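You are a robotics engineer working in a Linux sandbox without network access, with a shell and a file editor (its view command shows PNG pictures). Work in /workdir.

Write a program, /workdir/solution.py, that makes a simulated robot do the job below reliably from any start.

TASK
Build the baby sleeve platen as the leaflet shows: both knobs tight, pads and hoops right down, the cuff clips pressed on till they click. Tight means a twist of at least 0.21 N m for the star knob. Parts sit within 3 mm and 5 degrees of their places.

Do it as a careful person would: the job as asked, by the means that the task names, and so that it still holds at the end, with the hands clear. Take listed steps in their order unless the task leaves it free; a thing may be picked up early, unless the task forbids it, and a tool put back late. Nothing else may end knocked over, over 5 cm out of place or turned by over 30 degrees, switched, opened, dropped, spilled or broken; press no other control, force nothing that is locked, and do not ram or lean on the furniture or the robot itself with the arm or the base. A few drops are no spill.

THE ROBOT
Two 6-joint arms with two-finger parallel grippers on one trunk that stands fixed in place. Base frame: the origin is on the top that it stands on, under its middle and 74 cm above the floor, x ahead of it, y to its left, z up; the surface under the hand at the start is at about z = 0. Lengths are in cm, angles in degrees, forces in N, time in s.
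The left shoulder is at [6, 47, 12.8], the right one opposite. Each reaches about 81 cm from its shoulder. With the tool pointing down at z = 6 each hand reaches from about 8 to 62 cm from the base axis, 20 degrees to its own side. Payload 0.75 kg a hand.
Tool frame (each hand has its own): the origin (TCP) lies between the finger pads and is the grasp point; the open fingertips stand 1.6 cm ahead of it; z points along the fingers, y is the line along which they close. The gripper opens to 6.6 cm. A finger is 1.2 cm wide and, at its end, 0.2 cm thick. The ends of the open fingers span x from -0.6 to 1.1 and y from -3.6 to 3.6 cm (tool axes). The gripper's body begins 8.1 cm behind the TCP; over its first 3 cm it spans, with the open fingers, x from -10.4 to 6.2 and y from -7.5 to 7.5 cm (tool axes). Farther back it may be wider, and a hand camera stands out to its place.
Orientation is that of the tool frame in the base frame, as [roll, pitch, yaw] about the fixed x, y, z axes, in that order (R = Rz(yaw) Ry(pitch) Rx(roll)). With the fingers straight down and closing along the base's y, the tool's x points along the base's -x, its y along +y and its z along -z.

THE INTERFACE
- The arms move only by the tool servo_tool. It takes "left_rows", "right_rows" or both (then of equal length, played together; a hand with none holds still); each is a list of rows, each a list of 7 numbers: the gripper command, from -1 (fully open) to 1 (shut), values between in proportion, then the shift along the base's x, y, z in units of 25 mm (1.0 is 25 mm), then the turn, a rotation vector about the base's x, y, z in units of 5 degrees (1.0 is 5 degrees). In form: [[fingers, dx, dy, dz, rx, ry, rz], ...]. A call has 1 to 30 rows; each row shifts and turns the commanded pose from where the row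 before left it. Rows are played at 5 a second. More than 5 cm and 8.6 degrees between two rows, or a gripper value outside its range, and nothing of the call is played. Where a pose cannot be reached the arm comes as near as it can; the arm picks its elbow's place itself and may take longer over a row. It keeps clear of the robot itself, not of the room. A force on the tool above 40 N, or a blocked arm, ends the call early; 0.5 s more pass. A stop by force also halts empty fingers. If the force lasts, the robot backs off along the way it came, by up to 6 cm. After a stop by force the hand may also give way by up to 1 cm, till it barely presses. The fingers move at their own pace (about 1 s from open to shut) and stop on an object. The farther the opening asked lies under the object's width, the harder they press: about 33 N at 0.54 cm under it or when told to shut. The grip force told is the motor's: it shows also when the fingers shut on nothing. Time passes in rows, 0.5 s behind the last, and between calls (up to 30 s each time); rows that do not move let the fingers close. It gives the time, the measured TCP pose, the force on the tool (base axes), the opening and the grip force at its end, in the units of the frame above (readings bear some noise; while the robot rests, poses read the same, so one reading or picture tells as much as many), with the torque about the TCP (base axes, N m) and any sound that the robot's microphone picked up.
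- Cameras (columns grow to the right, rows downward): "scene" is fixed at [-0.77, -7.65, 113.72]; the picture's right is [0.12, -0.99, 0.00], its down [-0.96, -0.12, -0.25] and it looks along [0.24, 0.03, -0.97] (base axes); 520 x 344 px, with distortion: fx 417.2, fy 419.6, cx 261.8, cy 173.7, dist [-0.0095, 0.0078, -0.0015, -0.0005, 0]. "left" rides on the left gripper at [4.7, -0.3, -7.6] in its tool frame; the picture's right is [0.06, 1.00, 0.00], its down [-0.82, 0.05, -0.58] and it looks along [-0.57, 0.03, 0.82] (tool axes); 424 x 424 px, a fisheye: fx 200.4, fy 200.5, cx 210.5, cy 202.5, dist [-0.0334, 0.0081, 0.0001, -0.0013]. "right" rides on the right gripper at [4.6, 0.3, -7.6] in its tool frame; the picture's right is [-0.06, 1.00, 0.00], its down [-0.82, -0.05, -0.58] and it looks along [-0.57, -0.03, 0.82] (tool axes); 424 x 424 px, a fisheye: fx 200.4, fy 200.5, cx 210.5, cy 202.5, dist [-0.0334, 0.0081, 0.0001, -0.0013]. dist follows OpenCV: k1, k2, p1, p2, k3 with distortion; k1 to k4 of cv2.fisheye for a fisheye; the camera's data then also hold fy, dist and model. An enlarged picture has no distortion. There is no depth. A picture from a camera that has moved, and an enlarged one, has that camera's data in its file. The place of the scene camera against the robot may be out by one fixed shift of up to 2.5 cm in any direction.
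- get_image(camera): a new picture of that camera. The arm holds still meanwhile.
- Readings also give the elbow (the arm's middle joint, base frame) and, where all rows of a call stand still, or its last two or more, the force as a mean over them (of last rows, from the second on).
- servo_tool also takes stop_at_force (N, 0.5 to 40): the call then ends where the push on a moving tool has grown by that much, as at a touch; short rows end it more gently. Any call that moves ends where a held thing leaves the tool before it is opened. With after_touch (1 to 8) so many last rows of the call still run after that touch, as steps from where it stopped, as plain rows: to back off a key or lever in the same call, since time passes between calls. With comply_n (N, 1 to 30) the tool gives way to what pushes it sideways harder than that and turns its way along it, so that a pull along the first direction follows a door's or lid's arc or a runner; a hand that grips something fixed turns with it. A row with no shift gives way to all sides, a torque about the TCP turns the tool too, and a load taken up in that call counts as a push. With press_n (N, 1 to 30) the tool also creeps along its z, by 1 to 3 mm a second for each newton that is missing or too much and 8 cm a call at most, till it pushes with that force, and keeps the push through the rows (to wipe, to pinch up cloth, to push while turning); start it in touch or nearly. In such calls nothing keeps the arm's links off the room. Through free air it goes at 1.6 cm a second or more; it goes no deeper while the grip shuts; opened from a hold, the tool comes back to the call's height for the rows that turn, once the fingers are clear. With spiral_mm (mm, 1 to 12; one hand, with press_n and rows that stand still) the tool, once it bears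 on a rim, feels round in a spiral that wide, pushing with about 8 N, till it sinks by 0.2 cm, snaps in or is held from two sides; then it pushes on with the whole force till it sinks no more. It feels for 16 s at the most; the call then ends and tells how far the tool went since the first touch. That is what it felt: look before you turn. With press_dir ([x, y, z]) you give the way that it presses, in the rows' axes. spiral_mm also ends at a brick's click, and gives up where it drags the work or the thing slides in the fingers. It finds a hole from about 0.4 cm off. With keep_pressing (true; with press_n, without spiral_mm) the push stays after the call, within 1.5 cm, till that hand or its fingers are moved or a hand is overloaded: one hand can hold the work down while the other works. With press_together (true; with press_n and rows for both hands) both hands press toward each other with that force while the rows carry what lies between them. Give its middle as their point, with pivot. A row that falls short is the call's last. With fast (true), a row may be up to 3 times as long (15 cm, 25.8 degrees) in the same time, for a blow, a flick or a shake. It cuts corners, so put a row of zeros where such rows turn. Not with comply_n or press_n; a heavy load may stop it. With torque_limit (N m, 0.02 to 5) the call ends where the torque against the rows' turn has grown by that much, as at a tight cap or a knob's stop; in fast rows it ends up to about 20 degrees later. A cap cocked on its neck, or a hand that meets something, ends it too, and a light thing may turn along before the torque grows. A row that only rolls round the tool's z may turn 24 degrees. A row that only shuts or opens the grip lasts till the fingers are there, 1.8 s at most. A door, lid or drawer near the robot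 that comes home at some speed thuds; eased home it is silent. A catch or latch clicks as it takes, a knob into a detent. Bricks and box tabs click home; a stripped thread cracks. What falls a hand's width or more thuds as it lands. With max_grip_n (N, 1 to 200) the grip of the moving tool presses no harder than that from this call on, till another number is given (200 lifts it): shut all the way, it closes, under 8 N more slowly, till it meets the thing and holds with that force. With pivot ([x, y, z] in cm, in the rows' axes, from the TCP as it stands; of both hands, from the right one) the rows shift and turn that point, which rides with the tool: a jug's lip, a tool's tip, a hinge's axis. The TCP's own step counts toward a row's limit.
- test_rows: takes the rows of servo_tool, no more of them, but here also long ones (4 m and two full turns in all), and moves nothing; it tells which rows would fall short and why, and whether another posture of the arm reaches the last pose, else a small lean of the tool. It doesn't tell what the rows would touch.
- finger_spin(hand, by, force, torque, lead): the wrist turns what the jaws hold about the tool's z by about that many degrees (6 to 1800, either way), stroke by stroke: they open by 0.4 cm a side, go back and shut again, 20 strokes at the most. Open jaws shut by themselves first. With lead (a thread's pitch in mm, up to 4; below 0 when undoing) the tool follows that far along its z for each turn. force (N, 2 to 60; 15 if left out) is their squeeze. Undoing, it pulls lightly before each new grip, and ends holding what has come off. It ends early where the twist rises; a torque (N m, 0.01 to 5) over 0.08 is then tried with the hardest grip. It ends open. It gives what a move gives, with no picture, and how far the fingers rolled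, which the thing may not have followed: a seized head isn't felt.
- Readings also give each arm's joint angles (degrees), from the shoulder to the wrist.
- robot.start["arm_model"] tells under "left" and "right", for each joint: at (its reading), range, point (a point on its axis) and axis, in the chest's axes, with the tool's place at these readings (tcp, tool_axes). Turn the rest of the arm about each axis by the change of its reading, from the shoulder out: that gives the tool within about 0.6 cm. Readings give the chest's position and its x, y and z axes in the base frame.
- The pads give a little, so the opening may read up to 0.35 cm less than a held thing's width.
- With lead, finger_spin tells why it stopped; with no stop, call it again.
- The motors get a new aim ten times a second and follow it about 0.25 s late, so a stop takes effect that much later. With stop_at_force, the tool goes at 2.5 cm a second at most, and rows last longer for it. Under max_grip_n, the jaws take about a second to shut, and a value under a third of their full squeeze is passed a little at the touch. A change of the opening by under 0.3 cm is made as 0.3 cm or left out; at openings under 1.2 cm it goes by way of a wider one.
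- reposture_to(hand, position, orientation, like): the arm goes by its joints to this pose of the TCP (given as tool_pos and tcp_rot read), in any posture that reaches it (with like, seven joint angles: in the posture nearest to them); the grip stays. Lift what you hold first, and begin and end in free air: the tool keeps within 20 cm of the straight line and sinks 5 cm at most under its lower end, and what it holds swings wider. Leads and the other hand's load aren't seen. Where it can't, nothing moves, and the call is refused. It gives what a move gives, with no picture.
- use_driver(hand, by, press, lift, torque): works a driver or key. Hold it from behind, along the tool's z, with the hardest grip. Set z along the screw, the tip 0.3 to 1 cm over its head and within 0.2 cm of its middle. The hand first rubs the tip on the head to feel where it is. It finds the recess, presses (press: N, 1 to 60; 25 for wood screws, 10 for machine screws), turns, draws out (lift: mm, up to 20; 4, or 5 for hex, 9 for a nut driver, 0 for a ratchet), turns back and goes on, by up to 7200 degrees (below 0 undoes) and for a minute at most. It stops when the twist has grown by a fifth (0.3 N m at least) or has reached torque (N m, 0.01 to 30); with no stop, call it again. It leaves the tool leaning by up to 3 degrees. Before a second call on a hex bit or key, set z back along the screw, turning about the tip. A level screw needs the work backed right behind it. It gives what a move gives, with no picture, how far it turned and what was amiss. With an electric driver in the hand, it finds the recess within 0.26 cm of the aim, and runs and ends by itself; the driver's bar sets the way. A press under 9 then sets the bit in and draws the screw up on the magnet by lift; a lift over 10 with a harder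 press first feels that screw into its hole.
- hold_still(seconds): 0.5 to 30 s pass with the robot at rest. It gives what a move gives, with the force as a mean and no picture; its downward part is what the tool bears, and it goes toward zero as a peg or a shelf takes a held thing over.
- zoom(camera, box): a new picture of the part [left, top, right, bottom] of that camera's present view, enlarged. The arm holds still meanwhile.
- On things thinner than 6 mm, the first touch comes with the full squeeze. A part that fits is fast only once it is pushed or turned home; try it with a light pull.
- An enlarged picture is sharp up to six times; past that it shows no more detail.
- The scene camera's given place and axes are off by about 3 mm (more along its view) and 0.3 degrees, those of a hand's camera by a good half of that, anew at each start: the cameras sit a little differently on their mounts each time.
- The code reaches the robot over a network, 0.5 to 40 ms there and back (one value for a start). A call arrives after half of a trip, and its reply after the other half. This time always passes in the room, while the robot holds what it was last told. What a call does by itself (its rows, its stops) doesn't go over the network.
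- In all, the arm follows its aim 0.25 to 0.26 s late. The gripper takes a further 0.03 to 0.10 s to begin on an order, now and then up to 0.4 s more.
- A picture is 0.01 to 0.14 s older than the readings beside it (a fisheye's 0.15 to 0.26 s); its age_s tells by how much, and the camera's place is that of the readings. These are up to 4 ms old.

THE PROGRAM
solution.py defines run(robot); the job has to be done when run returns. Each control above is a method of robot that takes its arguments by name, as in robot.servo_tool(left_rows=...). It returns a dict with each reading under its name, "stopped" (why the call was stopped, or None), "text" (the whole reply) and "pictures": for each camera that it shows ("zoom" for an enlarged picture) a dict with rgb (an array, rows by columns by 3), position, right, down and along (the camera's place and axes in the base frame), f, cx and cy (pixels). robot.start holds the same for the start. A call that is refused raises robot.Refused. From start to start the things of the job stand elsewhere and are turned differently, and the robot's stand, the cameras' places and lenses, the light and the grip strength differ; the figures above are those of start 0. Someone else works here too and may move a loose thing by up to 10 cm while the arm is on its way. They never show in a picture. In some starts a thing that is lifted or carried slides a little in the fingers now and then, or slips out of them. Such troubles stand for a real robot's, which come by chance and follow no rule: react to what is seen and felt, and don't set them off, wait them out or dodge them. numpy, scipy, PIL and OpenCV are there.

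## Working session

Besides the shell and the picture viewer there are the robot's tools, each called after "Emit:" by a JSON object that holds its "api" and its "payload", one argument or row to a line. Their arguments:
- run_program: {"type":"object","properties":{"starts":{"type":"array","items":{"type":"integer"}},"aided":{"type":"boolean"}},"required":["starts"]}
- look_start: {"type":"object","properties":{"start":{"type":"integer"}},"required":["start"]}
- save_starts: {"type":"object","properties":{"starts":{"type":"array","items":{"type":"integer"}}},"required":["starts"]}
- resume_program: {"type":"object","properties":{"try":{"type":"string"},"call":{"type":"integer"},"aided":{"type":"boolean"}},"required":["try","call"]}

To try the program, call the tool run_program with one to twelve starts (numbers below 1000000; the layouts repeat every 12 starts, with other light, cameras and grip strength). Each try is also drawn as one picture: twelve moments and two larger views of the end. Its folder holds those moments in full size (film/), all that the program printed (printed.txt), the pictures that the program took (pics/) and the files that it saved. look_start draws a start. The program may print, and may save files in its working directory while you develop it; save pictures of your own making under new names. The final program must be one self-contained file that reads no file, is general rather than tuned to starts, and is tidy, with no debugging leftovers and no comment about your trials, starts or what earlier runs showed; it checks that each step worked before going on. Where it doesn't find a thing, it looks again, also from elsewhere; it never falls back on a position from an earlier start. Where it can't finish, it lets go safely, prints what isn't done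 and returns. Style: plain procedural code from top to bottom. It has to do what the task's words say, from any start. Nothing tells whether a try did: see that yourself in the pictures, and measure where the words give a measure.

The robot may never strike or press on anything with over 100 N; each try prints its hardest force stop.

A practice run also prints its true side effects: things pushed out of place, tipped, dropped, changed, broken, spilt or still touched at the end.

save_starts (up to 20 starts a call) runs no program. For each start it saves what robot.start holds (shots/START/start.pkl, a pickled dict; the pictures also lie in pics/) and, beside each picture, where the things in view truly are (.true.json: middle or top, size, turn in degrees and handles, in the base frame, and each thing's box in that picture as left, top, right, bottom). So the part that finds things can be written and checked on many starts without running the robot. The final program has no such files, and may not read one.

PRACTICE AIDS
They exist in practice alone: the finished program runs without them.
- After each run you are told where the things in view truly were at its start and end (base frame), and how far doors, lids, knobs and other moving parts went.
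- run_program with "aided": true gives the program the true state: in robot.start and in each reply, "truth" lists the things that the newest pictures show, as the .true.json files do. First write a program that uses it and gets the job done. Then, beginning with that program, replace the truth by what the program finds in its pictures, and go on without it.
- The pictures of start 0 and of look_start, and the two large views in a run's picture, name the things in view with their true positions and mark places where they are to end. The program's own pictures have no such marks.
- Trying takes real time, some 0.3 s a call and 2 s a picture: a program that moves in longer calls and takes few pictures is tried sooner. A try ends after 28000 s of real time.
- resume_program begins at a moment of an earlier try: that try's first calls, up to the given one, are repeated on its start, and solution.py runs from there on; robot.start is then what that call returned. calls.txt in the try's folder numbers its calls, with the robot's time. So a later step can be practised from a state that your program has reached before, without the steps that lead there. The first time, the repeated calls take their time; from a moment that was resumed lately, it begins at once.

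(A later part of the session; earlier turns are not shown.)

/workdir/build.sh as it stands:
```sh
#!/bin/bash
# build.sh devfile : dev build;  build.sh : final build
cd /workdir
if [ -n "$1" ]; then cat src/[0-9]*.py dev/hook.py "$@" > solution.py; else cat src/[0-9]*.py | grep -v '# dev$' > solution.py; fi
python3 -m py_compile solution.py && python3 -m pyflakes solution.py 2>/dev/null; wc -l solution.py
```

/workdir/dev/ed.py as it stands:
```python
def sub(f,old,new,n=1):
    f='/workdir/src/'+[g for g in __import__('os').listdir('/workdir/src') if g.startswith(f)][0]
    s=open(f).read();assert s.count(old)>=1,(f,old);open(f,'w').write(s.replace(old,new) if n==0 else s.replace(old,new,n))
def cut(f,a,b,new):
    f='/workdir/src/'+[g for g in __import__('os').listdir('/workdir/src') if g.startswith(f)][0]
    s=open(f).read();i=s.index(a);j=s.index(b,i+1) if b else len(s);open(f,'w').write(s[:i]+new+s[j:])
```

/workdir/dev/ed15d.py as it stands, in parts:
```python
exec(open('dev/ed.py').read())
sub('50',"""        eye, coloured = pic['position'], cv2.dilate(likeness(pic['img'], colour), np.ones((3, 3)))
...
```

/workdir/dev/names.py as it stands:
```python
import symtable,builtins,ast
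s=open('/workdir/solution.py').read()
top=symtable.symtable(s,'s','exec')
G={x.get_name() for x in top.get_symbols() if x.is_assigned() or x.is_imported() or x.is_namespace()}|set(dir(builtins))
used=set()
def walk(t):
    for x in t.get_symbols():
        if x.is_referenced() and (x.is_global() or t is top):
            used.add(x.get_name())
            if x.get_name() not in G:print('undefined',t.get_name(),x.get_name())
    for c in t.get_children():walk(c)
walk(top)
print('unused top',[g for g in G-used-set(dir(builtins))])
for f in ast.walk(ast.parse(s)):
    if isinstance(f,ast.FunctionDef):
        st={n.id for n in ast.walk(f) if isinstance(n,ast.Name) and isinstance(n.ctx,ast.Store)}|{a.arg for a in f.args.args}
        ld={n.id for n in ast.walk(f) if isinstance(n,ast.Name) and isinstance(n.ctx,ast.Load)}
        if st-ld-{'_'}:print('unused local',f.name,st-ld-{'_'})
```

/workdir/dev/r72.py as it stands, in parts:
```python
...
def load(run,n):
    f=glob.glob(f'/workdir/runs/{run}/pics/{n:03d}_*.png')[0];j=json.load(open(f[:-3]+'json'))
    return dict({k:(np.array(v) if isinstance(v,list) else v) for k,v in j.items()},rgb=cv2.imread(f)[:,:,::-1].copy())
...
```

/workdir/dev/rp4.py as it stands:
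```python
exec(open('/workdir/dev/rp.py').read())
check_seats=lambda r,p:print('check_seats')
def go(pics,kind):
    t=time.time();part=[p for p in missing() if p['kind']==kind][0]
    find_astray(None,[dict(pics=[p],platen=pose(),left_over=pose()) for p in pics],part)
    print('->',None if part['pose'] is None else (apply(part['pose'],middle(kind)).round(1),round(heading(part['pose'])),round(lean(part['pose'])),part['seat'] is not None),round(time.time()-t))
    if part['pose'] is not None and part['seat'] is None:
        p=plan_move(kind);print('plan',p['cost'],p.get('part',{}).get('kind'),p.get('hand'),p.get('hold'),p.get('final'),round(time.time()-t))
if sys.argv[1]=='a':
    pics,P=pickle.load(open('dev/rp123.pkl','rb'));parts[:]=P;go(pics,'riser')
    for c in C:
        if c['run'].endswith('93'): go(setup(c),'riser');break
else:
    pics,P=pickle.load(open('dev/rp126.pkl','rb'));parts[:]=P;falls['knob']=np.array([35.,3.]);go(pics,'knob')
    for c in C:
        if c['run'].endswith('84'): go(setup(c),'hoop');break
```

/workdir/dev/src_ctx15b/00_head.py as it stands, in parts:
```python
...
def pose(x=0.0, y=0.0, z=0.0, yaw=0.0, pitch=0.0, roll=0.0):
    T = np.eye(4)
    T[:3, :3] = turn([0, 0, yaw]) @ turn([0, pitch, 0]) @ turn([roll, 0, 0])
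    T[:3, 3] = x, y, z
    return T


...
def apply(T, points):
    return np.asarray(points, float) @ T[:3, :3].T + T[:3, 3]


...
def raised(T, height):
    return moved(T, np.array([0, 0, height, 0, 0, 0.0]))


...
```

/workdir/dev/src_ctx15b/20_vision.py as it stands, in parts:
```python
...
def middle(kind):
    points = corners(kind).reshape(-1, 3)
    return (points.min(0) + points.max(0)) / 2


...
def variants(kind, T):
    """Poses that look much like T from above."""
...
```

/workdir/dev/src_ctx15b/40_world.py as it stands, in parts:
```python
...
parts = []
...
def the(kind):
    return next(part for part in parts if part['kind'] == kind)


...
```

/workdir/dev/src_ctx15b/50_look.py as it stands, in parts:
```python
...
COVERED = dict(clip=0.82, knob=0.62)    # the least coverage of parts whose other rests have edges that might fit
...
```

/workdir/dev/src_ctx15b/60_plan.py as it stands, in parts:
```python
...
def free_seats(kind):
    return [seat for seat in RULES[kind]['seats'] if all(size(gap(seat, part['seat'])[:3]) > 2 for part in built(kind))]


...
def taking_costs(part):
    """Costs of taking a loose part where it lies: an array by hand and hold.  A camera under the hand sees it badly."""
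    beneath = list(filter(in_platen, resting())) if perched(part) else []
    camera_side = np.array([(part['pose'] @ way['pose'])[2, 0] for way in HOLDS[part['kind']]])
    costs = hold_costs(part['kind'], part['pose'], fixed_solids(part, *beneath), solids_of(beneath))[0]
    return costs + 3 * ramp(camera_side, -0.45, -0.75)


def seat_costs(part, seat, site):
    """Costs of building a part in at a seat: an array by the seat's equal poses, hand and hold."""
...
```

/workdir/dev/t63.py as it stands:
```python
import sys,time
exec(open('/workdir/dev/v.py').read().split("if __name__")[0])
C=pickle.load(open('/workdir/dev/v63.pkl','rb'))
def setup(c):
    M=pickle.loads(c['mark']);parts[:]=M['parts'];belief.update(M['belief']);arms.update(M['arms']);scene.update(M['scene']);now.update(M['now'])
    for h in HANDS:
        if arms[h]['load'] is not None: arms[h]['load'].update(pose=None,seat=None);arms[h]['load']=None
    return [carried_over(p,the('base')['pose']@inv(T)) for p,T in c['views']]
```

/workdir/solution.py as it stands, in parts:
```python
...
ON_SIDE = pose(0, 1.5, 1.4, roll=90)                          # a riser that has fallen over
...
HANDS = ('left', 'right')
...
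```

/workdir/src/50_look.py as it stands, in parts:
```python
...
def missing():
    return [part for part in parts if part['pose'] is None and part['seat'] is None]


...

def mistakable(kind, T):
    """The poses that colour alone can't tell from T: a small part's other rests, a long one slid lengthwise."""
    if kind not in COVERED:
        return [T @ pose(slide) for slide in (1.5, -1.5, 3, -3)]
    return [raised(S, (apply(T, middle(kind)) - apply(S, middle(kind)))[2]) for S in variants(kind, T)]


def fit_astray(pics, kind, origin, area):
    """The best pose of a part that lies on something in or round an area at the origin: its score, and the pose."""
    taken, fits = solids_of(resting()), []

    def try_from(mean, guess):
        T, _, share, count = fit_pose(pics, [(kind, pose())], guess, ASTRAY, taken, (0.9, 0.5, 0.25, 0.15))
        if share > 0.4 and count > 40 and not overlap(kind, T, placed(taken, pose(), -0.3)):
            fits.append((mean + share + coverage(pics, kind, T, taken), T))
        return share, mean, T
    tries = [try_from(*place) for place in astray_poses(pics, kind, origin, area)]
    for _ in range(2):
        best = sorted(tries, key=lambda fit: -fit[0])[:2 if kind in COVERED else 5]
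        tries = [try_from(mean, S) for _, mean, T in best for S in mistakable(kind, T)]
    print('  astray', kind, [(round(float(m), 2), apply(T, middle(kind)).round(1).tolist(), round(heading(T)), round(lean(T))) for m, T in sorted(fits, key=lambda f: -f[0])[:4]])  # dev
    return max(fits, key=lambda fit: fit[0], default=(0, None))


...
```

```bash
cd /workdir && cat > dev/ed15e.py <<'E'
exec(open('dev/ed.py').read())
cut('50',"def mistakable","def fit_astray",'''def mistakable(kind, T):
    """The poses that colour alone can't tell from T: a small part's other rests, a long one slid or rolled."""
    if kind in COVERED:
        return [raised(S, (apply(T, middle(kind)) - apply(S, middle(kind)))[2]) for S in variants(kind, T)]
    rolls = [pose(*middle(kind), yaw, roll=angle) @ pose(*-middle(kind)) for yaw in (0, 180) for angle in (90, -90)]
    return [T @ S for S in (pose(1.5), pose(-1.5), pose(3), pose(-3), *rolls * (kind == 'riser')) if (T @ S)[2, 2] > -0.5]


''')
sub('50',"[:2 if kind in COVERED else 5]","[:2 if kind in COVERED else 4]")
E
python3 dev/ed15e.py; cat > dev/rp6.py <<'E'
exec(open('/workdir/dev/rp.py').read())
pics,P=pickle.load(open('dev/rp126.pkl','rb'));parts[:]=P
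part=[p for p in missing() if p['kind']=='knob'][0];part['pose']=pose(38.4,9.2,.85,177,2)
print(taking_costs(part)[:,:25].round(0));print(seat_costs(part,free_seats('knob')[0],the('base')['pose']).min(0)[:,:25:5].round(1))
E
(python3 dev/rp4.py a > /tmp/a.txt 2>&1 &  python3 dev/rp6.py > /tmp/b.txt 2>&1; wait); grep -v "state" /tmp/a.txt /tmp/b.txt | cut -c1-250
```

```text
/tmp/a.txt:  astray riser [(2.54, [21.3, 1.8, 2.3], -173, 91), (2.54, [21.3, 1.8, 2.3], -173, 90), (2.54, [21.3, 1.8, 2.3], 7, 90), (2.54, [21.3, 1.8, 2.3], 7, 90)]
/tmp/a.txt:-> (array([21.3,  1.8,  2.3]), -173, 91, False) 64
/tmp/a.txt:plan 16.192458671984394 riser right 68 False 66
/tmp/a.txt:  astray riser [(2.67, [24.5, -7.1, 2.5], -78, 2), (2.66, [24.5, -7.1, 2.5], -78, 1), (2.66, [24.5, -7.1, 2.5], -78, 1), (2.66, [24.5, -7.1, 2.5], -78, 1)]
/tmp/a.txt:-> (array([24.5, -7.1,  2.5]), -78, 2, False) 69
/tmp/a.txt:plan 6.5983391538282135 riser right 9 True 70
/tmp/b.txt:[[ 3.  4.  4.  8. inf  3.  4.  3.  7.  4.  6. inf  3. inf inf  3.  4.  4.  7. inf  3.  4.  3.  7. inf]
/tmp/b.txt: [inf inf inf inf inf inf inf inf  8. inf inf inf inf inf inf inf inf inf inf inf inf inf inf inf  5.]]
/tmp/b.txt:[[inf inf inf inf inf]
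/tmp/b.txt: [ 2.  2.  2.  2.  2.]]
```

View /workdir/runs/064_start127/film.png

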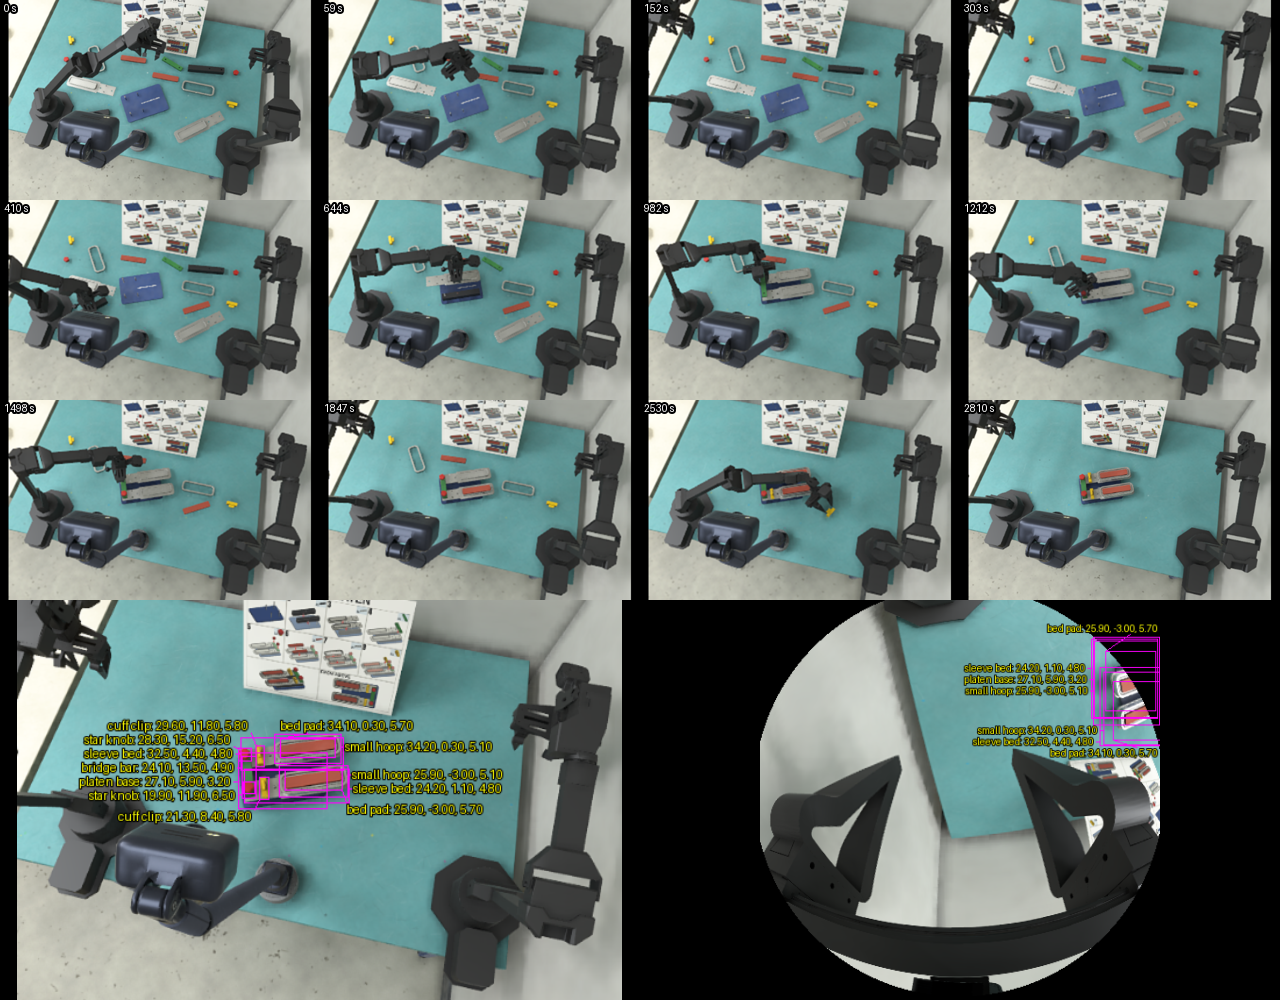

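```bash
cd /workdir && python3 - <<'E'
import glob,json,cv2,numpy as np
T={int(l.split()[0]):float(l.split()[1]) for l in open('runs/064_start127/calls.txt')}
rows=[]
for f in glob.glob('runs/064_start127/pics/*_left.json'):
    n=int(f.split('/')[-1].split('_')[0]);d=json.load(open(f))
    if n and T[n]>2000 and np.hypot(d['position'][0]-47,d['position'][1]-51)<14: rows.append((n,T[n],d['position'],d['along'],f))
rows.sort()
for r in rows: print(*r[:4])
ims=[cv2.imread(r[4][:-4]+'png') for r in rows if r[2][2]<14][:12]
while len(ims)%4: ims.append(ims[0]*0)
cv2.imwrite('m.png',cv2.resize(np.vstack([np.hstack(ims[i:i+4]) for i in range(0,len(ims),4)]),None,fx=.85,fy=.85))
E
```

```text
Traceback (most recent call last):
  File "<stdin>", line 6, in <module>
KeyError: 2003
```

View /workdir/m.png

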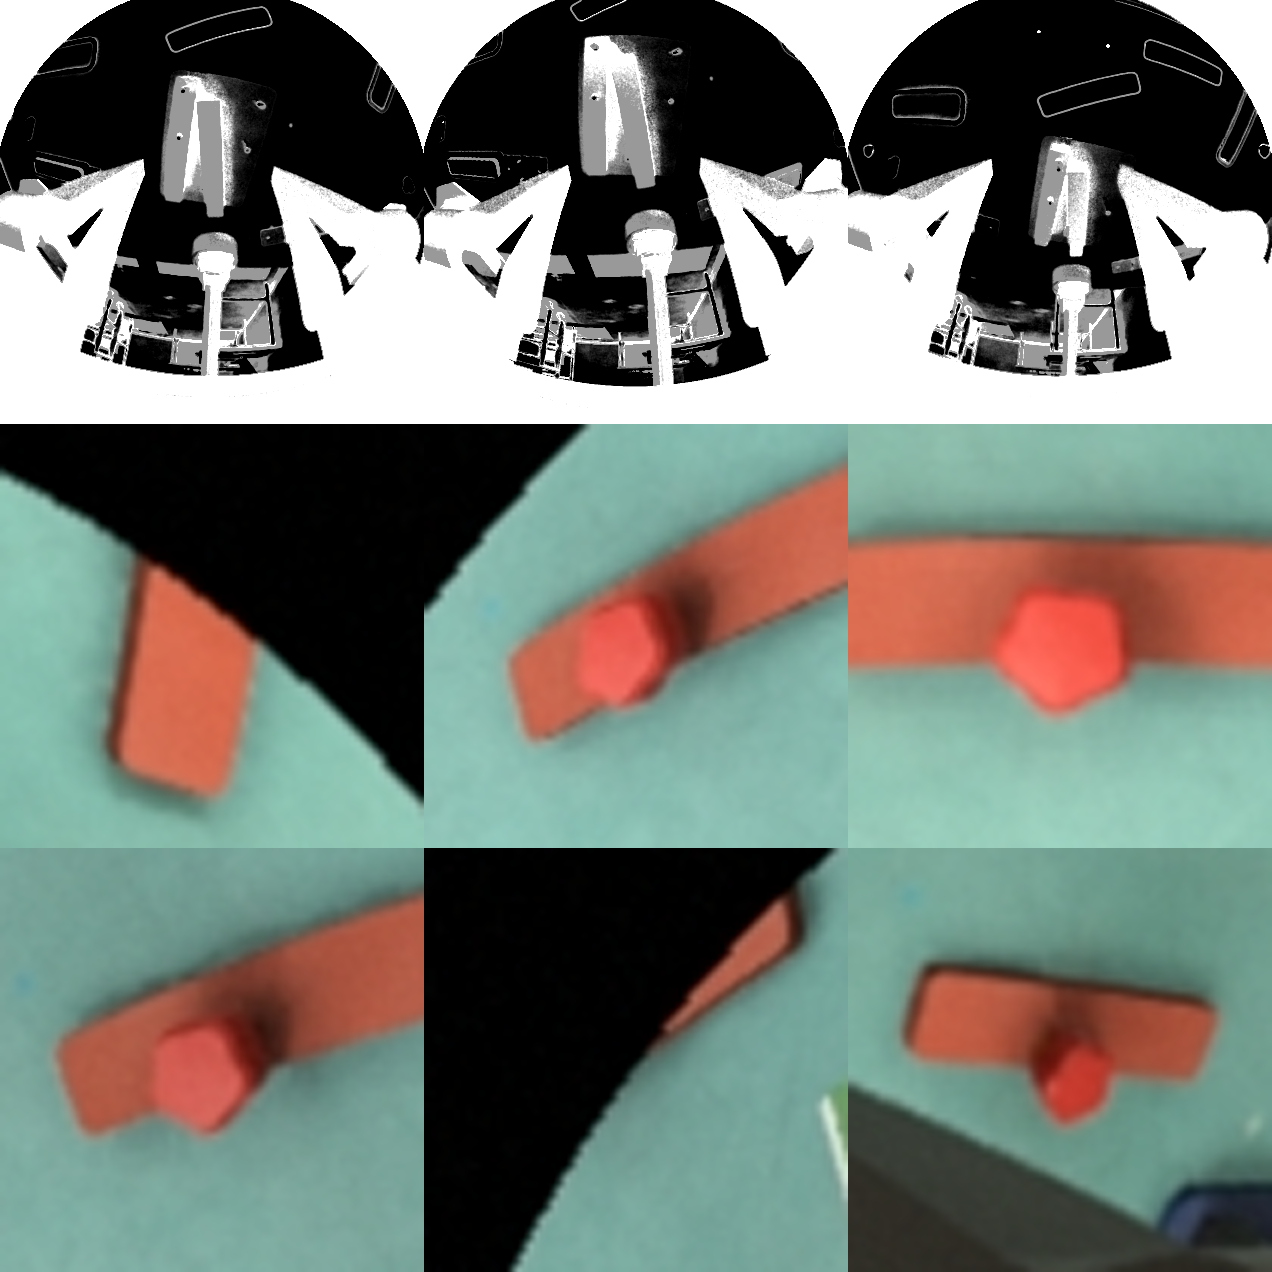

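```bash
cd /workdir && python3 - <<'E'
import glob,json,cv2,numpy as np
rows=[]
for f in glob.glob('runs/064_start127/pics/*_left.json'):
    n=int(f.split('/')[-1].split('_')[0]);d=json.load(open(f))
    if n>1400 and np.hypot(d['position'][0]-47,d['position'][1]-51)<14: rows.append((n,d['position'],d['along'],f))
rows.sort()
for r in rows: print(*r[:3])
ims=[cv2.imread(r[3][:-4]+'png') for r in rows if r[1][2]<15][:12]
while len(ims)%4: ims.append(ims[0]*0)
if ims: cv2.imwrite('m.png',cv2.resize(np.vstack([np.hstack(ims[i:i+4]) for i in range(0,len(ims),4)]),None,fx=.85,fy=.85))
print('scene pics', sorted(int(f.split('/')[-1].split('_')[0]) for f in glob.glob('runs/064_start127/pics/*_scene.json')))
for f in sorted(glob.glob('runs/064_start127/pics/*_left.json'),key=lambda f:int(f.split('/')[-1].split('_')[0])):
    n=int(f.split('/')[-1].split('_')[0]);d=json.load(open(f))
    if n>1700: print(n,np.round(d['position']).astype(int).tolist(),end='; ')
E
```

```text
1601 [46.89, 49.94, 19.03] [0.0419, 0.0392, -0.9983]
1606 [47.28, 49.45, 11.92] [0.0254, 0.1146, -0.9931]
1613 [47.03, 49.64, 9.97] [0.0524, 0.082, -0.9952]
scene pics [0, 4, 24, 44, 204, 254, 298, 317]
1721 [25, -12, 10]; 1727 [25, -12, 6]; 1736 [25, -12, 11]; 1741 [25, -12, 6]; 1750 [25, -12, 11]; 1756 [25, -12, 5]; 1797 [24, -11, 9]; 1802 [24, -12, 5]; 1807 [25, -12, 5]; 1815 [25, -12, 11]; 1823 [25, -12, 5]; 1827 [25, -12, 5]; 1835 [25, -12, 11]; 1841 [25, -12, 5]; 1846 [25, -12, 5]; 1922 [42, 10, 18]; 1927 [42, 10, 13]; 1932 [42, 10, 11]; 1937 [42, 10, 18]; 1941 [28, 15, 21]; 1946 [27, 16, 18]; 1960 [28, 15, 16]; 1966 [29, 12, 20]; 1973 [27, 16, 18]; 1990 [27, 16, 16]; 2003 [32, 17, 20]; 2008 [23, 14, 20]; 
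```

```bash
cd /workdir && python3 - <<'E'
import cv2,numpy as np,json
ims=[cv2.imread(f'runs/064_start127/pics/{n}_left.png') for n in (1721,1727,1797,1802,1807,1846)]
for n in (1721,1727,1802,1807,1846):
    d=json.load(open(f'runs/064_start127/pics/{n}_left.json'));print(n,d['position'],d['along'],d['down'])
cv2.imwrite('m.png',np.vstack([np.hstack(ims[:3]),np.hstack(ims[3:])]))
E
grep -n "camera" src/30_arm.py | head
```

```text
1721 [24.84, -11.81, 9.51] [0.0967, -0.993, -0.0677] [0.1387, -0.0539, 0.9889]
1727 [25.3, -12.33, 6.47] [0.1056, -0.9935, -0.0416] [0.1211, -0.0286, 0.9922]
1802 [24.48, -11.97, 5.23] [-0.4027, -0.9126, -0.0701] [0.0718, -0.1079, 0.9915]
1807 [24.64, -12.41, 5.18] [-0.4122, -0.9107, -0.0287] [0.081, -0.068, 0.9944]
1846 [24.92, -12.46, 5.2] [-0.4232, -0.9058, -0.022] [0.0901, -0.0663, 0.9937]
41:                       'camera': inv(read_pose(hand)) @ camera_pose(now['pictures'][hand])})
107:# Each arm's errors: its shift against the scene camera (3), the offsets of its joints (6)
108:# and their sag (4).  A Kalman filter learns them from what the hand cameras see, along
```

View /workdir/m.png

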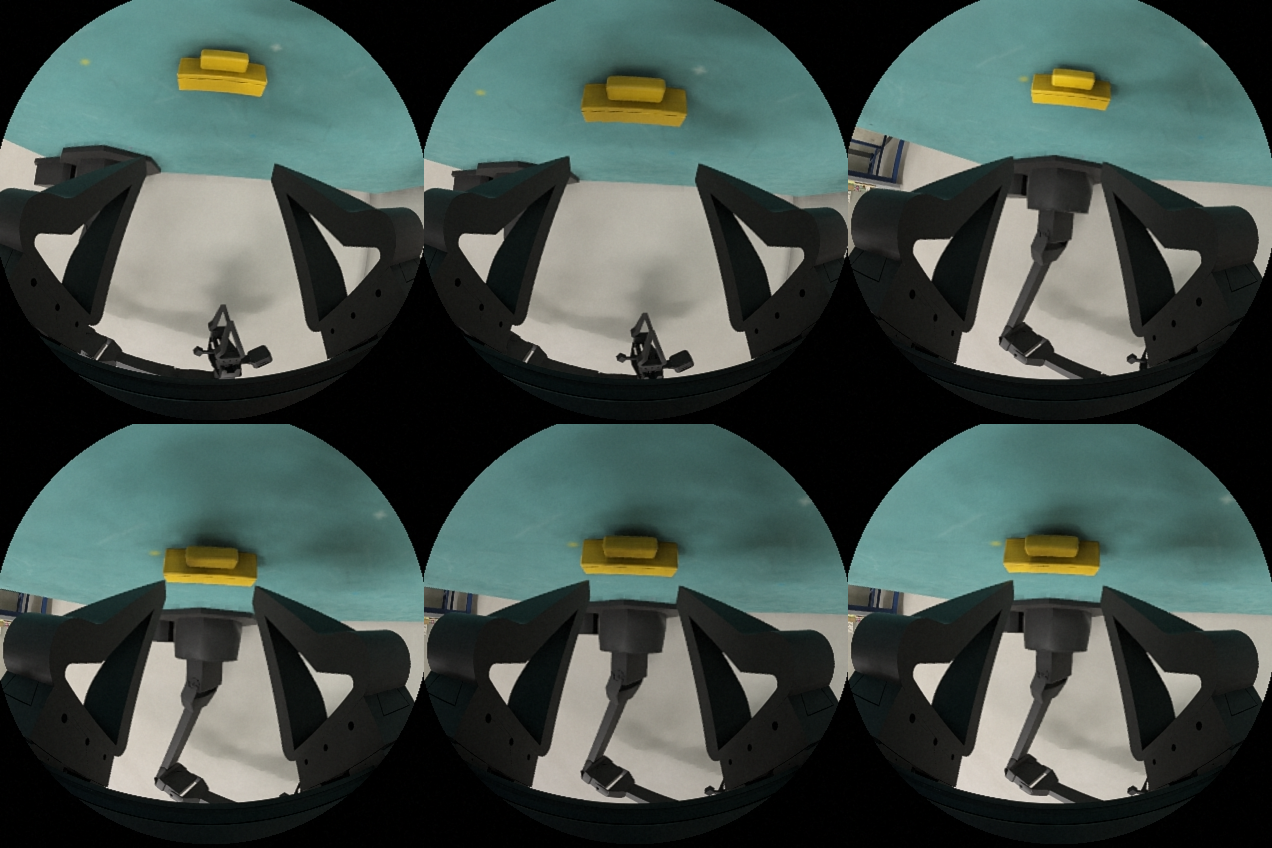

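```bash
cd /workdir && python3 - <<'E'
exec(open('dev/ed.py').read())
sub('50',"""    return [T @ S for S in (pose(1.5), pose(-1.5), pose(3), pose(-3), *rolls * (kind == 'riser')) if (T @ S)[2, 2] > -0.5]
""","""    poses = [T @ S for S in [pose(slide) for slide in (1.5, -1.5, 3, -3)] + rolls * (kind == 'riser')]
    return [S for S in poses if S[2, 2] > -0.5]
""")
E
./build.sh && python3 dev/names.py; grep -n '.\{121,\}' solution.py; cp solution.py dev/final_065.py; cat > dev/rp7.py <<'E'
exec(open('/workdir/dev/rp.py').read())
pics,P=pickle.load(open('dev/rp126.pkl','rb'));parts[:]=P;falls['knob']=np.array([35.,3.])
print([(h,t.round(1).tolist()) for h,t in (pair for targets in zip(*map(search_spots, HANDS)) for pair in zip(HANDS, targets))])
print(len(mistakable('riser',pose())),len(mistakable('riser',ON_SIDE)),len(mistakable('hoop',pose())),len(mistakable('clip',pose())))
t=time.time()
for kind in ('clip','bar'): print(fit_astray([],kind,pose(30,0),((-10,10),(-10,10))),time.time()-t)
E
python3 dev/rp7.py
```

```text
2774 solution.py
unused top ['BED_X', 'POCKET_X', 'run']
[('left', [24.0, -10.2]), ('right', [24.0, -10.2]), ('left', [35.0, 3.0]), ('right', [35.0, 3.0]), ('left', [38.0, 8.0]), ('right', [38.0, -8.0]), ('left', [18.0, 22.0]), ('right', [18.0, -22.0]), ('left', [40.0, 35.0]), ('right', [40.0, -35.0]), ('left', [18.0, 2.0]), ('right', [18.0, -2.0]), ('left', [24.0, 45.0]), ('right', [24.0, -45.0])]
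8 6 4 3
  astray clip []
(0, None) 0.13318371772766113
  astray bar []
(0, None) 3.174044609069824
```

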